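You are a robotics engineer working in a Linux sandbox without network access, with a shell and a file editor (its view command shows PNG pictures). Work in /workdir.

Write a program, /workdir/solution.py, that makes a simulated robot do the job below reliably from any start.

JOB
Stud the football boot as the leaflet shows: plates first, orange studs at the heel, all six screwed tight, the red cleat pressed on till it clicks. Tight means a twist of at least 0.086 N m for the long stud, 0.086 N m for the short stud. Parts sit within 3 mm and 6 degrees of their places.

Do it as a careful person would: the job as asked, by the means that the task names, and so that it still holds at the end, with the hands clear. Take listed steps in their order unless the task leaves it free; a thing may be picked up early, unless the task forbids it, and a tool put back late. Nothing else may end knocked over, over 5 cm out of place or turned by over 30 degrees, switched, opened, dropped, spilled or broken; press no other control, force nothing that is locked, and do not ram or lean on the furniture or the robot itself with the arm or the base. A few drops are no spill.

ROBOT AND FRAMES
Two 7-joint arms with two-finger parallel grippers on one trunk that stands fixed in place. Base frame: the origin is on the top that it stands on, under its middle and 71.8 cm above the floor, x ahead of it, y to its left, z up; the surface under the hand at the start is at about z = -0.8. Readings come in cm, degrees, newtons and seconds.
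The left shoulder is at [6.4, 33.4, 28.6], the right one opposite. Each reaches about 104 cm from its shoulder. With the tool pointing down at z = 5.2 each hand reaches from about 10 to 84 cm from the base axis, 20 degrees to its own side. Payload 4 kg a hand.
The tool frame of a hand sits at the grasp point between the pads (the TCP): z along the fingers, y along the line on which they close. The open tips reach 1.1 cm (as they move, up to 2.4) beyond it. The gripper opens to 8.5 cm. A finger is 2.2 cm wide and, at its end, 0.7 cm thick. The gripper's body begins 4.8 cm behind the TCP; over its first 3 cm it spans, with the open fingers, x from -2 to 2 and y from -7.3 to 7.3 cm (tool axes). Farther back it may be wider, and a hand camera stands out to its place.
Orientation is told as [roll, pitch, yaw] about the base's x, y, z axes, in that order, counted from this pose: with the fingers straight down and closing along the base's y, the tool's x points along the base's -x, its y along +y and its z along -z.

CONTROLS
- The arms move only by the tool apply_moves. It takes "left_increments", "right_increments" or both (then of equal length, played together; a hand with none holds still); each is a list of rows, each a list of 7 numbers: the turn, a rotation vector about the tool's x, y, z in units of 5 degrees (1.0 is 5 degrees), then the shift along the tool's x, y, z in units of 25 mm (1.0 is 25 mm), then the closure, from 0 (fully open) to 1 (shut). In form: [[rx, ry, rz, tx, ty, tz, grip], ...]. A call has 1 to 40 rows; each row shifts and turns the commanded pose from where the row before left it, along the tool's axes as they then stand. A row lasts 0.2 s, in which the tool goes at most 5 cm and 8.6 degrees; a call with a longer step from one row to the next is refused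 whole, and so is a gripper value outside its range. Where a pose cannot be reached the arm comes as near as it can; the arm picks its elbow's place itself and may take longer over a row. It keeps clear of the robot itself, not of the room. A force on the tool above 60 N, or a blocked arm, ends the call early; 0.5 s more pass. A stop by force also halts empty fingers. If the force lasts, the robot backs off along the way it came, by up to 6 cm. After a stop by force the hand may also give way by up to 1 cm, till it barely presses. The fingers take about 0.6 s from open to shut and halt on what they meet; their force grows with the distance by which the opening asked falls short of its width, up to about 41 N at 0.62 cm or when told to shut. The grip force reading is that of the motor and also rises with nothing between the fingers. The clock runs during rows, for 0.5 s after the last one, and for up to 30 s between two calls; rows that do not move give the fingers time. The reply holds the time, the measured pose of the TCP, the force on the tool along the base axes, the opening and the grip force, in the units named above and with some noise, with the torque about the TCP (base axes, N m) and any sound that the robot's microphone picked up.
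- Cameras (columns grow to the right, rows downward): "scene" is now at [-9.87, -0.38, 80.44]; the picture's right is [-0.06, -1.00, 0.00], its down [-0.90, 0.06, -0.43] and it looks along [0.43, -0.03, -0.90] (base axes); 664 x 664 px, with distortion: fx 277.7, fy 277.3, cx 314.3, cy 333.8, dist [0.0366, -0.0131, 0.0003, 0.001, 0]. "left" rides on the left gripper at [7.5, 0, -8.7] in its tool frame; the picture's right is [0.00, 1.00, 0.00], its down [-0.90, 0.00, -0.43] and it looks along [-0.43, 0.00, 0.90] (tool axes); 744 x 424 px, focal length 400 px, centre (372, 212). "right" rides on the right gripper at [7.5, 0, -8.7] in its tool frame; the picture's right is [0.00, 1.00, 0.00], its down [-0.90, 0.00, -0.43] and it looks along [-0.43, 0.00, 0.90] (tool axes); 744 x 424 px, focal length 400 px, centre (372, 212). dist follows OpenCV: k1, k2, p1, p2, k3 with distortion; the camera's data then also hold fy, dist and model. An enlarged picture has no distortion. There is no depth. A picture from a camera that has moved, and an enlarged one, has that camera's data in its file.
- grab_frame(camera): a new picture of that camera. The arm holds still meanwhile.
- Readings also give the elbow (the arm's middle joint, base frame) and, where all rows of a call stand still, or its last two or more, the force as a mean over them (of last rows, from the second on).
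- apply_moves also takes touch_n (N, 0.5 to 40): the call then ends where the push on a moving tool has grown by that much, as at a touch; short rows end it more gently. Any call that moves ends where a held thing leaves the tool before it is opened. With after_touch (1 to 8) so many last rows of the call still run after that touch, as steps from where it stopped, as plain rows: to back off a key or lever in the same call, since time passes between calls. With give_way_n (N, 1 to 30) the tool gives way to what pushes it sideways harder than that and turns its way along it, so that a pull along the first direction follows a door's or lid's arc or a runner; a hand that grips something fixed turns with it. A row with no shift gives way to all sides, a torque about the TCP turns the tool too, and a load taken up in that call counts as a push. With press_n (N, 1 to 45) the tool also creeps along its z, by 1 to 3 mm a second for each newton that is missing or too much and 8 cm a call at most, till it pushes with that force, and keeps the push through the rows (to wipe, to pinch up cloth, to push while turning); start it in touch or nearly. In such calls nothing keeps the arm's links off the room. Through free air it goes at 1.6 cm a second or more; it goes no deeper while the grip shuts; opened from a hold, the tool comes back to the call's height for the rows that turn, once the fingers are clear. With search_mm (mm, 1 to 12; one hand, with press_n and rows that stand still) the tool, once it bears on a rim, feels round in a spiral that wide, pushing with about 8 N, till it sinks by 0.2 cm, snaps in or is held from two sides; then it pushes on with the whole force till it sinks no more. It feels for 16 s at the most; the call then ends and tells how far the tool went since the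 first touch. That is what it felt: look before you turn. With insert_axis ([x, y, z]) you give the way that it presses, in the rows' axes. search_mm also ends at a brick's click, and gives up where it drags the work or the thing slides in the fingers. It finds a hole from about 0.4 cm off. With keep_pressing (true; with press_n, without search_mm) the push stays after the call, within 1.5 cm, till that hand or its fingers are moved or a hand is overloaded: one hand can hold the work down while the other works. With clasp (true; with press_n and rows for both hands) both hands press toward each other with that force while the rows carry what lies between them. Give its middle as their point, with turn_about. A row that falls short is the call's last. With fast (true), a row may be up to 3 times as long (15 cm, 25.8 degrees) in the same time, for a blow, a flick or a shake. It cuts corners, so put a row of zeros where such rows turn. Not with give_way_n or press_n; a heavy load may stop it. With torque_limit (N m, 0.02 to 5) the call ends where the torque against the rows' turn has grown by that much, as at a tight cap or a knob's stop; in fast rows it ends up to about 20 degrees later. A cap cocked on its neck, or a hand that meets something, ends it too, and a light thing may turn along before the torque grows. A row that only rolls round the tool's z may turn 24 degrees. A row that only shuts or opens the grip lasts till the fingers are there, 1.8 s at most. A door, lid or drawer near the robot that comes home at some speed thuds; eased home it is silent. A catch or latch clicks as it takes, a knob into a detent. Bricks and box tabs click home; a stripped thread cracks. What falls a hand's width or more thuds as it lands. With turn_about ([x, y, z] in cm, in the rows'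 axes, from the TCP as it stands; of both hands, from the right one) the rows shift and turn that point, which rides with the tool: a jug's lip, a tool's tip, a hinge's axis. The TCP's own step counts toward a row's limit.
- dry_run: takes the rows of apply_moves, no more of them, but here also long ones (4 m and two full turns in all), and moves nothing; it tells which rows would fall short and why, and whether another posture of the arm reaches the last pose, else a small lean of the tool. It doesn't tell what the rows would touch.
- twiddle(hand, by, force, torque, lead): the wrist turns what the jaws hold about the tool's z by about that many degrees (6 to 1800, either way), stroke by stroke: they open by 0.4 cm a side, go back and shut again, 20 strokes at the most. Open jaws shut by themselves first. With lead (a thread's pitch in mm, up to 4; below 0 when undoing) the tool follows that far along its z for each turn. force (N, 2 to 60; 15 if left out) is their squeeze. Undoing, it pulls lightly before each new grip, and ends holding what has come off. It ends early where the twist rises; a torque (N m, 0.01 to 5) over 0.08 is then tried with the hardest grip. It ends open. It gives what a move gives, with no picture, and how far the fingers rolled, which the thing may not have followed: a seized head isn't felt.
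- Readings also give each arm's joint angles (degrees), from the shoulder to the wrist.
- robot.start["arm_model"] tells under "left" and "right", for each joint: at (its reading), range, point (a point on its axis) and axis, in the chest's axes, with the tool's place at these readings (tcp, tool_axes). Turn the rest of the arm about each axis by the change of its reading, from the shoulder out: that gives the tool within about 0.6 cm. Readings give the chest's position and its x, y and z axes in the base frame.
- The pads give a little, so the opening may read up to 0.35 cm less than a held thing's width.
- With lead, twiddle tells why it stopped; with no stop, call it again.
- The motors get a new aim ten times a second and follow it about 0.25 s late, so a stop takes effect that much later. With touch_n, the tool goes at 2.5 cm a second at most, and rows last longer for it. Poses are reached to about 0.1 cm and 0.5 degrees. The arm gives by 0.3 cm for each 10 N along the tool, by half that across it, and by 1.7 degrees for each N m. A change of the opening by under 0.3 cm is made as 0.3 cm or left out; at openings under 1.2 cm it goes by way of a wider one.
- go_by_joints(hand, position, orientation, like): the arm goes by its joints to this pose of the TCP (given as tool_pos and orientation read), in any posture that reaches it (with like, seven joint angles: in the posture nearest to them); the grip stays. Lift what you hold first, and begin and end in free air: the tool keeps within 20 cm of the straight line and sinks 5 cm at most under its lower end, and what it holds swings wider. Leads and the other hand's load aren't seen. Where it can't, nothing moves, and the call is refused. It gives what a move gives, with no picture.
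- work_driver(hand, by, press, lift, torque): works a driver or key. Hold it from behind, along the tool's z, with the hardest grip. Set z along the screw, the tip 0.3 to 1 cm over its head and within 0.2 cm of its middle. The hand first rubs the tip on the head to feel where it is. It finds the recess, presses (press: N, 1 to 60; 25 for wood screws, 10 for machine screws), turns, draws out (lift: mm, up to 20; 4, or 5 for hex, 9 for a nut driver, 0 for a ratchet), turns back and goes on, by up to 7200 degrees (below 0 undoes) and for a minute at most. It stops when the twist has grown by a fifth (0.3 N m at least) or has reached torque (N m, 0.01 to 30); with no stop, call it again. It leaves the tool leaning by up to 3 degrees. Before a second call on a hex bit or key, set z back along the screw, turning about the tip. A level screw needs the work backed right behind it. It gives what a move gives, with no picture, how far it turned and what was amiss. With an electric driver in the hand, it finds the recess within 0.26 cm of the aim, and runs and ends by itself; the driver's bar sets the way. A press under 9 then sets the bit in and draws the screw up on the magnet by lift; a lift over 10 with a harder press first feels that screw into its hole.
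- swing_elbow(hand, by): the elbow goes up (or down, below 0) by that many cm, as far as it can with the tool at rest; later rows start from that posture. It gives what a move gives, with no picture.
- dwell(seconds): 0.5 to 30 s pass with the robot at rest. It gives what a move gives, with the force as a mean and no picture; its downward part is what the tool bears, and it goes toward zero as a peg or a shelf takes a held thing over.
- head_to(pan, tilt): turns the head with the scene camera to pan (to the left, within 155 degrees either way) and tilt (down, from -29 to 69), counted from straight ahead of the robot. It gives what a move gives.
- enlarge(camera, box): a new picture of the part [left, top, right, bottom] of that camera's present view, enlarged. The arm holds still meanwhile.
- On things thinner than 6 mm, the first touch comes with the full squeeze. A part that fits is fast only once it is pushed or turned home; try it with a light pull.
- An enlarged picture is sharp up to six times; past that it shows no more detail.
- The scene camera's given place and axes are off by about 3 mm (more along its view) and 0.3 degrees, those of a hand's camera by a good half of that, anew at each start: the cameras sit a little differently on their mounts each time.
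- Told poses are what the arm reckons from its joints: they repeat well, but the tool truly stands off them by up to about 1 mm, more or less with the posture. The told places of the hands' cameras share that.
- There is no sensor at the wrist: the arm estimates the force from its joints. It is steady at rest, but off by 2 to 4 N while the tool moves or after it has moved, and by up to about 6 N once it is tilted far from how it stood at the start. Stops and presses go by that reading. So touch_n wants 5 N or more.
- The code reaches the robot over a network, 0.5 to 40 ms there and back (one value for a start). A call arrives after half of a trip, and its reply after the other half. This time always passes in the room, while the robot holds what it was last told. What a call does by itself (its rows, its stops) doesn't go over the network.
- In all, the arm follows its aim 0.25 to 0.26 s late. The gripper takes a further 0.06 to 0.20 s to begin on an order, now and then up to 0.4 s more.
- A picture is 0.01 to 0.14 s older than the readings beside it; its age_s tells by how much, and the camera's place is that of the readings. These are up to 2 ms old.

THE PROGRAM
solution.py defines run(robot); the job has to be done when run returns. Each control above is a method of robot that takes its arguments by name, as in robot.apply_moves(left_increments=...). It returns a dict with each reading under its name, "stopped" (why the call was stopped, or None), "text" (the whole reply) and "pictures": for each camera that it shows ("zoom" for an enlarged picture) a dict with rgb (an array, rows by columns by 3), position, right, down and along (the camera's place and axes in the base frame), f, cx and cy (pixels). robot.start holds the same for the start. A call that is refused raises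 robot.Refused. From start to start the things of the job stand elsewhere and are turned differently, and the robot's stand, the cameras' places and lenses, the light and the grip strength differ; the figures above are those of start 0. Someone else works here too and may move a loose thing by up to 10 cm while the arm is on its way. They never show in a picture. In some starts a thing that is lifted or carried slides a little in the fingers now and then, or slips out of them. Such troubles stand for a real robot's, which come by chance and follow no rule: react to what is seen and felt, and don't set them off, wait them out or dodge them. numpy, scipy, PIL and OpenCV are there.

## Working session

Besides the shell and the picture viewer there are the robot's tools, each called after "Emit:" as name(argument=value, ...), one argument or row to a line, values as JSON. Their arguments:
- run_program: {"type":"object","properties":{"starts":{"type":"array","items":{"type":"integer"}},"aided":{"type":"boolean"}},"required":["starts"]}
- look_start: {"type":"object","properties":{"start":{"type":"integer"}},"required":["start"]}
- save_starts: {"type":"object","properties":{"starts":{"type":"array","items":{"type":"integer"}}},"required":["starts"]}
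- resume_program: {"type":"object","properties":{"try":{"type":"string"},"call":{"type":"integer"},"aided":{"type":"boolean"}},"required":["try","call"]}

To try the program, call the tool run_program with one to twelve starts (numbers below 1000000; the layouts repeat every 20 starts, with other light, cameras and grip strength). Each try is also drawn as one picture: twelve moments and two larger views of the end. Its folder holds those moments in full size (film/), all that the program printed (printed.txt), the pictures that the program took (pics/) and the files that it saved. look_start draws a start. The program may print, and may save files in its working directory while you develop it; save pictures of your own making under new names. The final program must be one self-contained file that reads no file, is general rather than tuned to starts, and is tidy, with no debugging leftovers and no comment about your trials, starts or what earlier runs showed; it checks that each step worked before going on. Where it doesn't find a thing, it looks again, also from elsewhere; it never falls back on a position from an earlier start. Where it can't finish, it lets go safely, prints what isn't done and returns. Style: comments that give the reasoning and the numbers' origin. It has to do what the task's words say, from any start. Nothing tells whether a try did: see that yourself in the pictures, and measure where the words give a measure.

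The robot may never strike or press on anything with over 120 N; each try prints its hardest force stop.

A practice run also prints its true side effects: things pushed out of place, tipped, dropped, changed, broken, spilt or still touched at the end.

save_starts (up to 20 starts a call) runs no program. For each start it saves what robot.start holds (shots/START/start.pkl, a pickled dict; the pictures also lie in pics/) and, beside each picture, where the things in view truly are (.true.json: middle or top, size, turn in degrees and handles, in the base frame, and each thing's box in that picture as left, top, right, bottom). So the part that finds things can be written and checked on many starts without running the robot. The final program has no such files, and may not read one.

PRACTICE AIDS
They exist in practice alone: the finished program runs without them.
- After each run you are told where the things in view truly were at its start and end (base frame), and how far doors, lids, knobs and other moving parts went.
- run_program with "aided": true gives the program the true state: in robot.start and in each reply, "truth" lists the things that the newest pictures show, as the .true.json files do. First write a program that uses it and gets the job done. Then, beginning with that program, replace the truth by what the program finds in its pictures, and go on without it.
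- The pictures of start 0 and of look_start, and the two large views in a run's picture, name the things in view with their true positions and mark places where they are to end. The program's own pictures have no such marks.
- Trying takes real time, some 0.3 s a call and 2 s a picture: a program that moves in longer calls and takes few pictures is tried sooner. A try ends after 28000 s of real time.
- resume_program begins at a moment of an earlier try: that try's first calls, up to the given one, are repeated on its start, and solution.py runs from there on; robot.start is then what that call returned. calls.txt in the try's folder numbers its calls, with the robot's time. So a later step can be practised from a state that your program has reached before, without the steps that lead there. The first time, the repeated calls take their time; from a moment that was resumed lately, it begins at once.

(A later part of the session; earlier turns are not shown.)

```bash
cd /workdir; python3 -c "
import json,pickle
names=set()
for s in range(20):
    t=json.load(open(f'shots/{s}/pics/000_scene.true.json'))['things']
    d=pickle.load(open(f'shots/{s}/start.pkl','rb'))
    print('==',s,d['left_tool_pos'],d['right_tool_pos'],d['head pan, tilt'],d['pictures']['scene']['position'],d['pictures']['scene']['f'],d['left_joint angles'],d['right_joint angles'])
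    for x in t:
        names.add(x['name'])
        if x['name'] in('football boot','football boot leaflet','black stud plate') or (x['name'] in('long stud','short stud','centre cleat') and x['tilt']!=0): print('  ',x['name'],x['centre'],x['yaw'],x['tilt'],x['foot_top_z'])
print(names)
"
```

```text
== 0 [45.95, -1.15, 41.13] [45.88, -42.09, 38.42] [-3.5, 64.4] [-9.87 -0.38 80.44] 277.7 [41.6, 31.5, 2.9, 44.5, -1.6, 103.9, 140.5] [27.6, 17.1, 57.6, 79.0, -14.6, 91.5, -151.5]
   football boot [24.5, 0.4, 7.2] -93.0 0 [-0.8, 15.3]
   black stud plate [27.9, 19.7, 1.7] -85.0 0 [1.2, 2.3]
   football boot leaflet [55.2, -23.8, 12.4] -85.0 0 [-0.8, 25.7]
== 1 [53.87, 6.77, 35.3] [45.31, -43.02, 35.86] [-5.5, 64.1] [-9.86 -0.6  80.47] 282.3 [18.8, 35.4, -22.7, 50.9, 13.0, 95.7, 143.6] [35.0, 22.0, 73.5, 84.1, -21.1, 89.4, -142.5]
   football boot [23.5, 3.2, 7.6] -85.0 0 [-0.5, 15.6]
   black stud plate [26.3, 21.7, 2.0] -88.0 0 [1.5, 2.6]
   short stud [38.5, -31.6, 0.3] 170.0 90 [-0.9, 1.5]
   football boot leaflet [51.6, -24.3, 12.7] -87.0 0 [-0.5, 26.0]
== 2 [36.27, 10.04, 41.62] [45.06, -30.41, 34.14] [3.1, 61.9] [-9.56  0.35 80.72] 273.0 [35.6, 9.2, -1.7, 76.4, 0.3, 94.5, 142.7] [-46.9, 33.4, -86.6, 86.3, 33.4, 91.1, 141.9]
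   football boot [27.5, 6.1, 7.8] -103.0 0 [-0.3, 15.8]
   black stud plate [33.0, 24.8, 2.2] -97.0 0 [1.7, 2.8]
   football boot leaflet [50.3, -21.7, 13.0] -99.0 0 [-0.3, 26.2]
== 3 [53.76, 7.6, 35.46] [46.84, -41.76, 34.28] [4.7, 64.9] [-9.94  0.5  80.39] 314.0 [18.0, 34.5, -22.2, 52.1, 12.4, 95.3, 144.7] [32.7, 22.1, 66.6, 84.6, -20.3, 86.4, -146.5]
   football boot [20.4, 4.6, 7.5] -92.0 0 [-0.6, 15.6]
   black stud plate [23.4, 22.9, 2.0] -88.0 0 [1.4, 2.5]
   football boot leaflet [47.4, -18.1, 12.7] -90.0 0 [-0.6, 25.9]
== 4 [45.46, 7.07, 40.91] [44.25, -31.49, 31.58] [-9.9, 52.9] [-8.69 -1.28 81.82] 279.4 [26.3, 23.1, -12.1, 59.2, 4.8, 98.2, 143.2] [-50.1, 34.0, -86.8, 91.5, 34.0, 87.0, 141.9]
   football boot [27.2, 3.9, 8.0] -96.0 0 [-0.1, 16.1]
   black stud plate [34.1, 21.8, 2.5] -96.0 0 [1.9, 3.0]
   short stud [38.4, -26.1, 0.8] -87.0 90 [-0.4, 1.9]
   football boot leaflet [50.2, -23.3, 13.2] -96.0 0 [-0.1, 26.5]
== 5 [36.44, 9.5, 33.79] [36.32, -28.26, 36.88] [-2.3, 62.8] [-9.67 -0.26 80.62] 351.2 [21.0, 11.3, -20.4, 88.9, 4.0, 80.4, 138.2] [114.1, -30.5, 68.0, 97.6, 28.0, 94.2, 133.0]
   football boot [29.6, 4.4, 7.7] -100.0 0 [-0.4, 15.7]
   black stud plate [33.7, 23.1, 2.1] -94.0 0 [1.6, 2.7]
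   long stud [42.7, -19.4, 0.4] -93.0 90 [-0.8, 1.6]
   football boot leaflet [53.2, -21.9, 12.8] -94.0 0 [-0.4, 26.1]
== 6 [45.98, 0.26, 37.05] [44.8, -43.77, 36.09] [-3.6, 58.3] [-9.16 -0.43 81.13] 282.8 [34.2, 29.4, -9.9, 56.1, 4.9, 94.9, 137.6] [31.3, 18.9, 66.7, 84.1, -17.4, 88.2, -145.1]
   football boot [26.5, 1.2, 8.0] -85.0 0 [0.0, 16.1]
   black stud plate [27.0, 20.0, 2.5] -79.0 0 [2.0, 3.1]
   long stud [43.1, -18.0, 0.8] 85.0 90 [-0.4, 2.0]
   football boot leaflet [54.5, -20.0, 13.2] -82.0 0 [0.0, 26.5]
== 7 [36.9, 7.41, 33.02] [34.3, -30.66, 36.48] [-11.7, 68.8] [-10.52  -1.14  80.  ] 268.7 [29.3, 13.2, -13.1, 87.4, 3.0, 79.7, 137.3] [106.5, -32.0, 62.0, 101.0, 27.9, 94.7, 133.8]
   football boot [30.0, 2.0, 7.3] -91.0 0 [-0.8, 15.4]
   black stud plate [32.1, 20.2, 1.8] -92.0 0 [1.2, 2.3]
   football boot leaflet [53.5, -18.6, 12.5] -90.0 0 [-0.8, 25.8]
== 8 [43.76, 14.16, 31.93] [37.12, -27.04, 38.51] [-3.3, 68.8] [-10.42  -0.33  80.  ] 291.8 [1.1, 19.2, -35.5, 84.8, 11.2, 79.5, 142.8] [121.3, -33.2, 67.6, 93.4, 31.0, 99.3, 127.9]
   football boot [24.3, 8.0, 7.8] -84.0 0 [-0.3, 15.8]
   black stud plate [28.4, 27.1, 2.2] -87.0 0 [1.7, 2.8]
   short stud [38.0, -26.6, 0.5] 37.0 90 [-0.7, 1.7]
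   football boot leaflet [50.7, -14.9, 13.0] -87.0 0 [-0.3, 26.2]
== 9 [54.22, 4.07, 34.12] [41.75, -46.82, 33.29] [5.3, 61.3] [-9.51  0.61 80.79] 283.5 [24.7, 37.2, -14.8, 48.6, 8.9, 95.1, 144.1] [26.6, 14.7, 62.1, 92.0, -13.1, 81.2, -143.3]
   football boot [30.5, -0.7, 8.0] -90.0 0 [-0.1, 16.1]
   black stud plate [34.0, 18.5, 2.5] -93.0 0 [1.9, 3.0]
   football boot leaflet [54.0, -30.4, 13.2] -95.0 0 [-0.1, 26.4]
== 10 [45.94, -1.42, 37.42] [39.83, -49.22, 34.17] [-13.3, 64.8] [-10.07  -1.4   80.4 ] 273.4 [40.2, 30.7, -0.8, 52.8, 0.4, 96.5, 139.2] [14.3, 10.7, 49.2, 91.5, -8.1, 81.6, -144.5]
   football boot [24.0, -3.9, 7.6] -86.0 0 [-0.5, 15.6]
   black stud plate [25.3, 14.9, 2.0] -86.0 0 [1.5, 2.6]
   football boot leaflet [51.1, -31.6, 12.8] -86.0 0 [-0.5, 26.0]
== 11 [43.92, 13.76, 33.17] [40.44, -21.98, 37.73] [-2.2, 61.5] [-9.51 -0.25 80.77] 280.3 [-6.1, 22.3, -49.0, 82.0, 16.8, 83.2, 137.2] [-38.0, 21.3, -79.6, 85.1, 20.9, 90.8, 139.4]
   football boot [26.0, 7.2, 8.0] -97.0 0 [0.0, 16.1]
   black stud plate [29.4, 26.5, 2.5] -91.0 0 [2.0, 3.1]
   long stud [19.4, -30.8, 0.8] -74.0 90 [-0.4, 2.0]
   long stud [39.9, -10.5, 0.8] -88.0 90 [-0.4, 2.0]
   football boot leaflet [51.3, -17.2, 13.2] -93.0 0 [0.0, 26.5]
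== 12 [45.98, -0.02, 40.26] [34.37, -30.53, 38.12] [-2.5, 60.3] [-9.37 -0.29 80.91] 356.2 [35.3, 30.4, -9.0, 48.4, 4.6, 101.5, 137.9] [106.9, -31.4, 61.4, 98.1, 27.4, 97.3, 134.3]
   football boot [29.4, 0.2, 7.8] -97.0 0 [-0.3, 15.9]
   black stud plate [33.8, 19.3, 2.3] -96.0 0 [1.7, 2.8]
   short stud [39.3, -35.3, 0.6] -101.0 90 [-0.6, 1.8]
   football boot leaflet [51.7, -26.4, 13.0] -96.0 0 [-0.3, 26.3]
== 13 [37.08, -5.87, 32.53] [38.33, -49.71, 41.86] [-0.8, 68.8] [-10.41  -0.08  79.99] 327.6 [53.9, 26.0, 4.7, 69.3, -2.1, 84.8, 130.5] [2.4, 6.9, 35.3, 79.7, -4.0, 94.5, -147.6]
   football boot [24.9, -3.6, 7.9] -84.0 0 [-0.1, 16.0]
   black stud plate [25.4, 14.5, 2.4] -85.0 0 [1.9, 3.0]
   football boot leaflet [52.1, -26.7, 13.1] -85.0 0 [-0.1, 26.4]
== 14 [36.47, 9.23, 36.53] [32.05, -19.84, 41.74] [3.3, 61.0] [-9.46  0.38 80.82] 302.8 [23.9, 11.0, -17.4, 84.1, 3.2, 85.6, 138.7] [31.8, -3.1, 4.8, 89.4, 0.3, 93.8, 153.0]
   football boot [28.2, 5.2, 7.8] -91.0 0 [-0.3, 15.9]
   black stud plate [33.2, 23.8, 2.3] -88.0 0 [1.7, 2.8]
   short stud [38.8, -29.9, 0.8] -19.0 35 [-0.5, 2.1]
   football boot leaflet [54.9, -15.1, 13.0] -90.0 0 [-0.3, 26.2]
== 15 [43.97, 13.51, 34.9] [47.73, -25.99, 32.41] [-1.1, 63.6] [-9.76 -0.12 80.53] 324.1 [0.9, 19.6, -38.0, 79.2, 12.0, 85.2, 141.7] [-33.2, 30.3, -70.4, 83.3, 28.4, 86.0, 143.5]
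   football boot [27.8, 7.2, 7.5] -83.0 0 [-0.6, 15.5]
   black stud plate [29.6, 25.6, 1.9] -86.0 0 [1.4, 2.5]
   football boot leaflet [56.2, -17.3, 12.6] -84.0 0 [-0.6, 25.9]
== 16 [45.91, 2.2, 39.83] [43.41, -32.72, 31.35] [-3.8, 55.3] [-8.84 -0.47 81.5 ] 325.1 [34.7, 27.6, -5.7, 53.6, 2.6, 98.9, 140.7] [-53.4, 35.4, -90.4, 93.3, 35.4, 87.5, 141.2]
   football boot [24.8, 4.8, 7.9] -89.0 0 [-0.2, 16.0]
   black stud plate [31.9, 23.3, 2.4] -95.0 0 [1.8, 2.9]
   short stud [38.0, -24.0, 0.7] -90.0 90 [-0.5, 1.8]
   football boot leaflet [49.8, -21.4, 13.1] -95.0 0 [-0.2, 26.4]
== 17 [53.88, -7.81, 28.57] [46.36, -53.95, 30.9] [-15.8, 58.1] [-9.38 -1.87 81.17] 351.7 [38.6, 48.8, -6.0, 35.6, 4.5, 95.6, 137.9] [-2.2, 22.5, 38.3, 81.9, -14.0, 80.4, -139.4]
   football boot [22.7, -2.2, 7.4] -91.0 0 [-0.6, 15.5]
   black stud plate [25.5, 15.8, 1.9] -88.0 0 [1.4, 2.5]
   football boot leaflet [48.6, -26.4, 12.6] -88.0 0 [-0.6, 25.9]
== 18 [43.58, 14.64, 33.37] [47.1, -27.18, 35.25] [-6.9, 54.2] [-8.77 -0.88 81.64] 276.6 [2.9, 17.7, -32.0, 83.3, 9.3, 81.7, 145.0] [-36.9, 31.3, -77.2, 80.2, 30.5, 91.9, 142.7]
   football boot [26.3, 7.1, 7.6] -90.0 0 [-0.5, 15.7]
   black stud plate [29.4, 25.6, 2.1] -92.0 0 [1.5, 2.6]
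   centre cleat [38.8, -19.2, 0.8] 169.0 33 [-0.6, 2.1]
   football boot leaflet [50.8, -18.6, 12.8] -92.0 0 [-0.5, 26.0]
== 19 [36.2, 10.24, 39.06] [45.34, -29.91, 36.61] [10.2, 68.8] [-10.5   1.   80. ] 312.7 [16.7, 10.1, -24.9, 80.9, 4.3, 89.8, 138.7] [-44.8, 33.6, -87.9, 81.5, 33.8, 96.0, 141.3]
   football boot [25.3, 5.9, 7.9] -88.0 0 [-0.1, 16.0]
   black stud plate [29.1, 25.1, 2.4] -94.0 0 [1.9, 3.0]
   long stud [21.2, -28.7, 0.7] 16.0 90 [-0.5, 1.9]
   long stud [39.8, -10.5, 0.7] 99.0 90 [-0.5, 1.9]
   short stud [36.8, -30.0, 0.6] 66.0 180 [-0.1, 1.4]
   centre cleat [41.0, -16.0, 0.8] -96.0 148 [-0.5, 2.2]
   football boot leaflet [51.5, -17.5, 13.1] -90.0 0 [-0.1, 26.4]
{'football boot', 'short stud', 'black stud plate', 'green stud plate', 'centre cleat', 'sticker', 'boot stud board', 'stud plate board', 'yellow toothbrush', 'blue stud plate', 'right insole', 'long stud', 'lamp head', 'insole ball', 'left insole', 'football boot leaflet'}
```

```bash
cd /workdir; cat > solution.py <<'E'
import numpy as np, json
from scipy.spatial.transform import Rotation as Rot
R0=np.diag([-1.,1,-1])
def Rm(rpy): return Rot.from_euler('xyz',rpy,degrees=True).as_matrix()@R0
def run(robot):
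    st={'r':robot.start}
    print(json.dumps(robot.start['truth']))
    def move(h,p,rpy,g=0):
        r=st['r']; p0=np.array(r[h+'_tool_pos']); Ra=Rm(r[h+'_orientation']); Rb=Rm(rpy); p=np.array(p,float)
        rv=Rot.from_matrix(Ra.T@Rb).as_rotvec()
        n=int(max(2,np.linalg.norm(p-p0)/3+1,np.degrees(np.linalg.norm(rv))/7+1))
        rows=[];R=Ra
        for i in range(n):
            rows.append(list(np.degrees(rv)/n/5)+list(R.T@(p-p0)/n/2.5)+[g]); R=R@Rot.from_rotvec(rv/n).as_matrix()
        r=robot.apply_moves(**{h+'_increments':rows}); st['r']=r
        print(r['text'], list(r.keys()), list(r['pictures'].keys()))
    T=robot.start['truth']
    T=T['things'] if isinstance(T,dict) and 'things' in T else T
    for b in ([305,175,455,300],[305,190,385,245],[370,185,455,245],[305,240,385,300],[370,235,455,295],[250,300,360,370],[200,305,270,375],[340,285,435,360]):
        r=robot.enlarge(camera='scene',box=b); print(r['text'], {k:(v if k!='rgb' else v.shape) for k,v in r['pictures']['zoom'].items()})
    move('left',[27,25,16],[0,0,0]); robot.grab_frame(camera='left')
    move('left',[27,25,10],[0,0,0]); robot.grab_frame(camera='left')
    r=robot.enlarge(camera='left',box=[160,120,380,300]); print(r['text'], {k:(v if k!='rgb' else v.shape) for k,v in r['pictures']['zoom'].items()})
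    move('left',[27,25,30],[0,0,0])
    move('right',[32,-24,25],[0,0,0]); robot.grab_frame(camera='right')
    move('right',[36,-22,8],[0,0,0]); robot.grab_frame(camera='right')
    r=robot.enlarge(camera='right',box=[160,160,340,340])
    r=robot.enlarge(camera='right',box=[420,180,570,330])
    move('right',[30,-22,25],[0,0,0])
    move('right',[24.5,0,25],[0,0,0]); robot.grab_frame(camera='right')
    r=robot.enlarge(camera='right',box=[100,100,400,300])
    r=robot.enlarge(camera='right',box=[350,100,650,300])
    print(json.dumps(r['truth']))
E
```

```text
(no output)
```

Emit:
run_program(
  starts=[0],
  aided=true,
)

```text
start 0: the program ran to its end; ended at 17 s after 25 calls; force stops 0; side effects: none; picture: runs/002_start0/film.png
truly, at the start (base frame, cm): football boot middle [24.5, 0.4, 7.2], turned -93.0 degrees; black stud plate middle [27.9, 19.7, 1.7], turned -85.0 degrees; blue stud plate middle [32.1, 28.2, 1.7], turned -85.0 degrees; green stud plate middle [22.2, 27.3, 1.7], turned -85.0 degrees; long stud middle [31.8, -38.3, 0.2], turned -147.0 degrees; long stud middle [39.3, -16.7, 1.0], turned 30.0 degrees; short stud middle [29.4, -23.5, 0.7], turned 149.0 degrees; short stud middle [38.2, -29.5, 0.7], turned -85.0 degrees; short stud middle [25.2, -18.6, 0.7], turned -85.0 degrees; short stud middle [33.1, -22.3, 0.7], turned -43.0 degrees; centre cleat middle [38.9, -25.7, 0.8], turned 40.0 degrees; football boot leaflet middle [55.2, -23.8, 12.4], turned -85.0 degrees; sticker middle [37.0, 4.0, -0.8], turned -75.0 degrees
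truly, at the end (base frame, cm): football boot middle [24.5, 0.4, 7.2], turned -93.0 degrees; black stud plate middle [27.9, 19.7, 1.7], turned -85.0 degrees; blue stud plate middle [32.1, 28.2, 1.7], turned -85.0 degrees; green stud plate middle [22.2, 27.3, 1.7], turned -85.0 degrees; long stud middle [31.8, -38.3, 0.2], turned -147.0 degrees; long stud middle [39.3, -16.7, 1.0], turned 30.0 degrees; short stud middle [29.4, -23.5, 0.7], turned 149.0 degrees; short stud middle [38.2, -29.5, 0.7], turned -85.0 degrees; short stud middle [25.2, -18.6, 0.7], turned -85.0 degrees; short stud middle [33.1, -22.3, 0.7], turned -43.0 degrees; centre cleat middle [38.9, -25.7, 0.8], turned 40.0 degrees; sticker middle [37.0, 4.0, -0.8], turned -75.0 degrees; stud plate board middle [27.5, 23.7, 0.2], turned -85.0 degrees; boot stud board middle [31.7, -24.1, -0.4], turned -85.0 degrees; black tin lid middle [17.3, 37.7, 0.8], turned -88.0 degrees; black polish tin middle [17.3, 37.7, 0.1], turned -88.0 degrees
truly, parts that move: right desk drawer slides from 0 (shut) to 260 (open) mm: 0 at the start, 0 to 0 on the way, 0 at the end
left_joint angles', 'left_elbow', 'right_tool_pos', 'right_orientation', 'right_force', 'right_wrist_torque', 'right_finger_gap', 'right_gripper_force', 'right_joint angles', 'right_elbow', 'right hand out of reach, approached as far as the arm can', "right joints allow a turn about the tool's z of", 'chest position', 'chest axes', 'head pan, tilt', 'truth', 'pictures'] []
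[{"name": "football boot", "centre": [24.5, 0.4, 7.2], "size": [25.4, 12.0, 16.2], "yaw": -93.0, "tilt": 0, "foot_top_z": [-0.8, 15.3]}, {"name": "black stud plate", "centre": [27.9, 19.7, 1.7], "size": [2.6, 5.9, 1.1], "yaw": -85.0, "tilt": 0, "foot_top_z": [1.2, 2.3]}, {"name": "blue stud plate", "centre": [32.1, 28.2, 1.7], "size": [2.6, 7.4, 1.1], "yaw": -85.0, "tilt": 0, "foot_top_z": [1.2, 2.3]}, {"name": "green stud plate", "centre": [22.2, 27.3, 1.7], "size": [2.6, 6.2, 1.1], "yaw": -85.0, "tilt": 0, "foot_top_z": [1.2, 2.3]}, {"name": "long stud", "centre": [31.8, -38.3, 0.2], "size": [1.8, 1.8, 2.0], "yaw": -147.0, "tilt": 0, "foot_top_z": [-0.8, 1.2]}, {"name": "long stud", "centre": [39.3, -16.7, 1.0], "size": [1.8, 1.8, 2.0], "yaw": 30.0, "tilt": 0, "foot_top_z": [0.0, 2.0]}, {"name": "short stud", "centre": [29.4, -23.5, 0.7], "size": [1.8, 1.8, 1.5], "yaw": 149.0, "tilt": 0, "foot_top_z": [0.0, 1.5]}, {"name": "short stud", "centre": [38.2, -29.5, 0.7], "size": [1.8, 1.8, 1.5], "yaw": -85.0, "tilt": 0, "foot_top_z": [0.0, 1.5]}, {"name": "short stud", "centre": [25.2, -18.6, 0.7], "size": [1.8, 1.8, 1.5], "yaw": -85.0, "tilt": 0, "foot_top_z": [0.0, 1.5]}, {"name": "short stud", "centre": [33.1, -22.3, 0.7], "size": [1.8, 1.8, 1.5], "yaw": -43.0, "tilt": 0, "foot_top_z": [0.0, 1.5]}, {"name": "centre cleat", "centre": [38.9, -25.7, 0.8], "size": [2.2, 2.2, 1.6], "yaw": 40.0, "tilt": 0, "foot_top_z": [0.0, 1.6]}, {"name": "sticker", "centre": [37.0, 4.0, -0.8], "size": [4.8, 2.5, 0.0], "yaw": -75.0, "tilt": 0, "foot_top_z": [-0.8, -0.8]}, {"name": "stud plate board", "centre": [27.5, 23.7, 0.2], "size": [15.0, 20.0, 2.0], "yaw": -85.0, "tilt": 0, "foot_top_z": [-0.8, 1.2]}, {"name": "boot stud board", "centre": [31.7, -24.1, -0.4], "size": [19.0, 20.0, 0.8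], "yaw": -85.0, "tilt": 0, "foot_top_z": [-0.8, 0.0]}, {"name": "black tin lid", "centre": [17.3, 37.7, 0.8], "size": [7.6, 7.4, 1.1], "yaw": -88.0, "tilt": 0, "foot_top_z": [0.3, 1.4]}, {"name": "black polish tin", "centre": [17.3, 37.7, 0.1], "size": [7.2, 7.2, 1.9], "yaw": -88.0, "tilt": 0, "foot_top_z": [-0.8, 1.1]}]
```

```bash
cd /workdir/runs/002_start0; ls . pics; cat calls.txt; grep -v '^\[{' printed.txt | cut -c1-420 | grep -v -e chest -e head -e elbow -e torque -e gripper_force | head -150
```

```text
.:
calls.txt
film
film.png
pics
printed.txt
solution.py

pics:
000_left.json
000_left.png
000_right.json
000_right.png
000_scene.json
000_scene.png
001_zoom.json
001_zoom.png
002_zoom.json
002_zoom.png
003_zoom.json
003_zoom.png
004_zoom.json
004_zoom.png
005_zoom.json
005_zoom.png
006_zoom.json
006_zoom.png
007_zoom.json
007_zoom.png
008_zoom.json
008_zoom.png
010_left.json
010_left.png
012_left.json
012_left.png
013_zoom.json
013_zoom.png
017_right.json
017_right.png
020_right.json
020_right.png
021_zoom.json
021_zoom.png
022_zoom.json
022_zoom.png
026_right.json
026_right.png
027_zoom.json
027_zoom.png
028_zoom.json
028_zoom.png
1 0.1 s enlarge
2 0.1 s enlarge
3 0.1 s enlarge
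4 0.2 s enlarge
5 0.2 s enlarge
6 0.3 s enlarge
7 0.3 s enlarge
8 0.4 s enlarge
9 3.7 s apply_moves
10 3.8 s grab_frame
11 4.9 s apply_moves
12 4.9 s grab_frame
13 5.0 s enlarge
14 6.9 s apply_moves
15 10.2 s apply_moves
16 10.2 s grab_frame
17 11.9 s apply_moves
18 12.0 s grab_frame
19 12.0 s enlarge
20 12.1 s enlarge
21 14.0 s apply_moves
22 17.2 s apply_moves
23 17.3 s grab_frame
24 17.3 s enlarge
25 17.3 s enlarge
4.47 times; it has an f, cx and cy of its own {'position': array([-9.87, -0.38, 80.44]), 'right': array([-0.0617, -0.9981,  0.    ]), 'down': array([-0.9002,  0.0556, -0.432 ]), 'along': array([ 0.4311, -0.0266, -0.9019]), 'f': 1241.0, 'cx': 41.6, 'cy': 758.7, 'age_s': 0.032, 'rgb': (664, 664, 3)}
8.34 times; it has an f, cx and cy of its own {'position': array([-9.87, -0.38, 80.44]), 'right': array([-0.0617, -0.9981,  0.    ]), 'down': array([-0.9002,  0.0556, -0.432 ]), 'along': array([ 0.4312, -0.0266, -0.9019]), 'f': 2316.3, 'cx': 77.8, 'cy': 1296.5, 'age_s': 0.049, 'rgb': (664, 664, 3)}
7.92 times; it has an f, cx and cy of its own {'position': array([-9.87, -0.38, 80.44]), 'right': array([-0.0617, -0.9981,  0.    ]), 'down': array([-0.9002,  0.0556, -0.432 ]), 'along': array([ 0.4311, -0.0266, -0.9019]), 'f': 2198.0, 'cx': -435.5, 'cy': 1263.5, 'age_s': 0.022, 'rgb': (664, 664, 3)}
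8.32 times; it has an f, cx and cy of its own {'position': array([-9.87, -0.38, 80.44]), 'right': array([-0.0617, -0.9981,  0.    ]), 'down': array([-0.9002,  0.0556, -0.432 ]), 'along': array([ 0.4311, -0.0266, -0.9019]), 'f': 2311.3, 'cx': 77.6, 'cy': 861.8, 'age_s': 0.038, 'rgb': (664, 664, 3)}
7.92 times; it has an f, cx and cy of its own {'position': array([-9.87, -0.38, 80.44]), 'right': array([-0.0617, -0.9981,  0.    ]), 'down': array([-0.9002,  0.0556, -0.432 ]), 'along': array([ 0.4311, -0.0266, -0.9019]), 'f': 2198.0, 'cx': -438.2, 'cy': 873.5, 'age_s': 0.045, 'rgb': (664, 664, 3)}
6.04 times; it has an f, cx and cy of its own {'position': array([-9.87, -0.38, 80.44]), 'right': array([-0.0617, -0.9981,  0.    ]), 'down': array([-0.9002,  0.0556, -0.432 ]), 'along': array([ 0.4311, -0.0266, -0.9019]), 'f': 1677.2, 'cx': 388.1, 'cy': 324.6, 'age_s': 0.028, 'rgb': (664, 664, 3)}
9.48 times; it has an f, cx and cy of its own {'position': array([-9.87, -0.38, 80.44]), 'right': array([-0.0617, -0.9981,  0.    ]), 'down': array([-0.9002,  0.0556, -0.432 ]), 'along': array([ 0.4311, -0.0266, -0.9019]), 'f': 2633.9, 'cx': 1081.2, 'cy': 273.0, 'age_s': 0.034, 'rgb': (664, 664, 3)}
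7.05 times; it has an f, cx and cy of its own {'position': array([-9.87, -0.38, 80.44]), 'right': array([-0.0617, -0.9981,  0.    ]), 'down': array([-0.9002,  0.0556, -0.432 ]), 'along': array([ 0.4311, -0.0266, -0.9019]), 'f': 1958.0, 'cx': -180.8, 'cy': 411.6, 'age_s': 0.051, 'rgb': (664, 664, 3)}
clock: 3.7
left_tool_pos: [26.93, 25.05, 16.08]
left_orientation: [-0.2, -0.1, 0.0]
left_force: [-0.2, 1.1, -2.2]
left_finger_gap: 8.53
left_joint angles: [25.7, 1.9, 5.7, 136.8, -0.5, 41.2, 160.4]
right_tool_pos: [45.89, -42.09, 38.42]
right_orientation: [0.2, -0.2, 0.0]
right_force: [0.1, -0.1, 0.0]
right_finger_gap: 8.53
right_joint angles: [27.6, 17.1, 57.6, 79.0, -14.7, 91.5, -151.5]
left joints allow a turn about the tool's z of: [10.0, -330.0]
clock: 4.9
left_tool_pos: [27.05, 25.02, 9.91]
left_orientation: [0.5, 0.2, 0.0]
left_force: [-0.2, 0.5, -0.8]
left_finger_gap: 8.53
left_joint angles: [25.1, 13.3, 4.8, 142.4, -1.6, 24.7, 161.1]
right_tool_pos: [45.88, -42.09, 38.43]
right_orientation: [0.1, -0.3, 0.0]
right_force: [0.0, -0.1, 0.2]
right_finger_gap: 8.53
right_joint angles: [27.6, 17.1, 57.6, 79.0, -14.6, 91.5, -151.5]
left joints allow a turn about the tool's z of: [120.0, -360.0]
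2.36 times; it has an f, cx and cy of its own {'position': array([19.52, 25.03, 18.65]), 'right': array([-4.0e-04,  1.0e+00,  8.1e-03]), 'down': array([ 0.9037, -0.0031,  0.4282]), 'along': array([ 0.4283,  0.0076, -0.9037]), 'f': 941.8, 'cx': 612.3, 'cy': 216.7, 'age_s': 0.037, 'rgb': (424, 744, 3)}
clock: 6.9
left_tool_pos: [27.0, 25.14, 30.02]
left_orientation: [-0.1, -0.1, 0.0]
left_force: [-0.6, 0.2, -2.1]
left_finger_gap: 8.53
left_joint angles: [25.0, -10.7, 3.9, 117.3, 0.7, 73.3, 158.7]
right_tool_pos: [45.89, -42.09, 38.42]
right_orientation: [0.1, -0.2, 0.0]
right_force: [-0.1, -0.1, 0.2]
right_finger_gap: 8.53
right_joint angles: [27.6, 17.1, 57.6, 79.0, -14.6, 91.5, -151.5]
left joints allow a turn about the tool's z of: [20.0, -360.0]
clock: 10.2
left_tool_pos: [26.99, 25.03, 30.01]
left_orientation: [0.0, 0.1, 0.0]
left_force: [-0.9, 0.4, -2.1]
left_finger_gap: 8.53
left_joint angles: [25.0, -10.6, 3.8, 117.2, 0.7, 73.4, 158.5]
right_tool_pos: [31.99, -23.95, 24.99]
right_orientation: [0.0, -0.2, 0.0]
right_force: [-0.3, 0.3, -1.6]
right_finger_gap: 8.53
right_joint angles: [100.6, 26.1, 110.6, 120.0, -25.8, 71.5, -159.3]
right joints allow a turn about the tool's z of: [60.0, -360.0]
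clock: 11.9
left_tool_pos: [26.98, 25.03, 30.01]
left_orientation: [-0.1, 0.0, 0.0]
left_force: [-0.9, 0.4, -2.2]
left_finger_gap: 8.53
left_joint angles: [25.0, -10.7, 3.8, 117.2, 0.7, 73.4, 158.5]
right_tool_pos: [35.92, -22.15, 7.97]
right_orientation: [-0.1, 0.3, -0.1]
right_force: [0.9, 1.1, -0.4]
right_finger_gap: 8.53
right_joint angles: [67.9, 42.3, 71.5, 129.6, -55.4, 50.7, -139.4]
right joints allow a turn about the tool's z of: [50.0, -360.0]
clock: 14.0
left_tool_pos: [26.99, 25.03, 30.01]
left_orientation: [0.0, 0.1, 0.0]
left_force: [-0.9, 0.4, -2.1]
left_finger_gap: 8.53
left_joint angles: [25.0, -10.6, 3.8, 117.2, 0.7, 73.4, 158.5]
right_tool_pos: [29.98, -21.95, 25.01]
right_orientation: [0.3, -0.1, 0.0]
right_force: [0.3, 0.1, -0.8]
right_finger_gap: 8.53
right_joint angles: [104.6, 31.6, 115.8, 121.5, -29.5, 75.5, -156.9]
right joints allow a turn about the tool's z of: [60.0, -360.0]
clock: 17.2
left_tool_pos: [26.99, 25.03, 30.01]
left_orientation: [0.0, 0.0, 0.0]
left_force: [-0.9, 0.4, -2.1]
left_finger_gap: 8.53
left_joint angles: [25.0, -10.6, 3.8, 117.2, 0.7, 73.4, 158.5]
right_tool_pos: [25.42, -4.13, 24.95]
right_orientation: [-0.2, -0.1, 0.0]
right_force: [1.0, 0.8, -1.7]
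right_finger_gap: 8.53
right_joint angles: [102.3, 70.5, 129.0, 108.9, -55.1, 116.8, -157.8]
right hand out of reach, approached as far as the arm can: row 7 (row 7: the arm would meet the robot's body; short by 1.4 cm and 0.0 degrees)
right joints allow a turn about the tool's z of: [10.0, 0.0]
```

View /workdir/runs/002_start0/film.png

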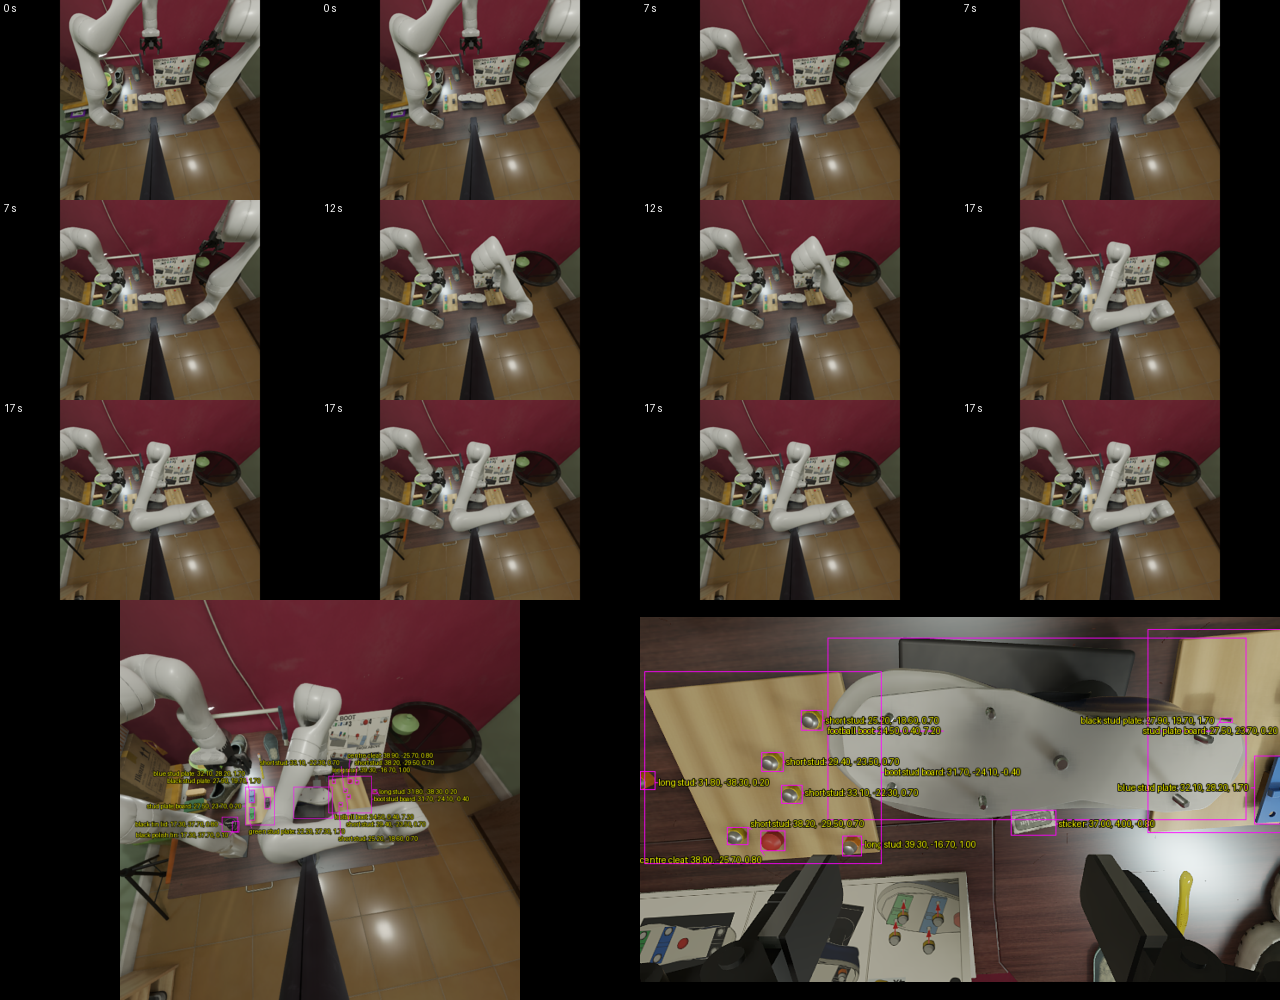

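```bash
cd /workdir; cat > mt.py <<'E'
import sys,cv2,numpy as np
# mt.py out cols scale files...
out,cols,sc=sys.argv[1],int(sys.argv[2]),float(sys.argv[3])
fs=sys.argv[4:]
ims=[cv2.imread(f) for f in fs]
ims=[cv2.resize(i,None,fx=sc,fy=sc,interpolation=cv2.INTER_AREA if sc<1 else cv2.INTER_CUBIC) for i in ims]
H=max(i.shape[0] for i in ims);W=max(i.shape[1] for i in ims)
rows=(len(ims)+cols-1)//cols
m=np.zeros((rows*H,cols*W,3),np.uint8)
for k,i in enumerate(ims):
    i=i.copy(); p=fs[k].split('/'); lab=(p[-3].split('_')[-1]+' ' if len(p)>2 else '')+p[-1][:-4]
    cv2.putText(i,lab,(3,12),0,0.4,(0,255,255),1)
    m[k//cols*H:k//cols*H+i.shape[0],k%cols*W:k%cols*W+i.shape[1]]=i
cv2.imwrite(out,m)
E
P=runs/002_start0/pics; python3 mt.py pics/a.png 3 1 $P/00[1-6]_zoom.png; python3 mt.py pics/b.png 2 1 $P/01*.png $P/02*.png
```

```text
(no output)
```

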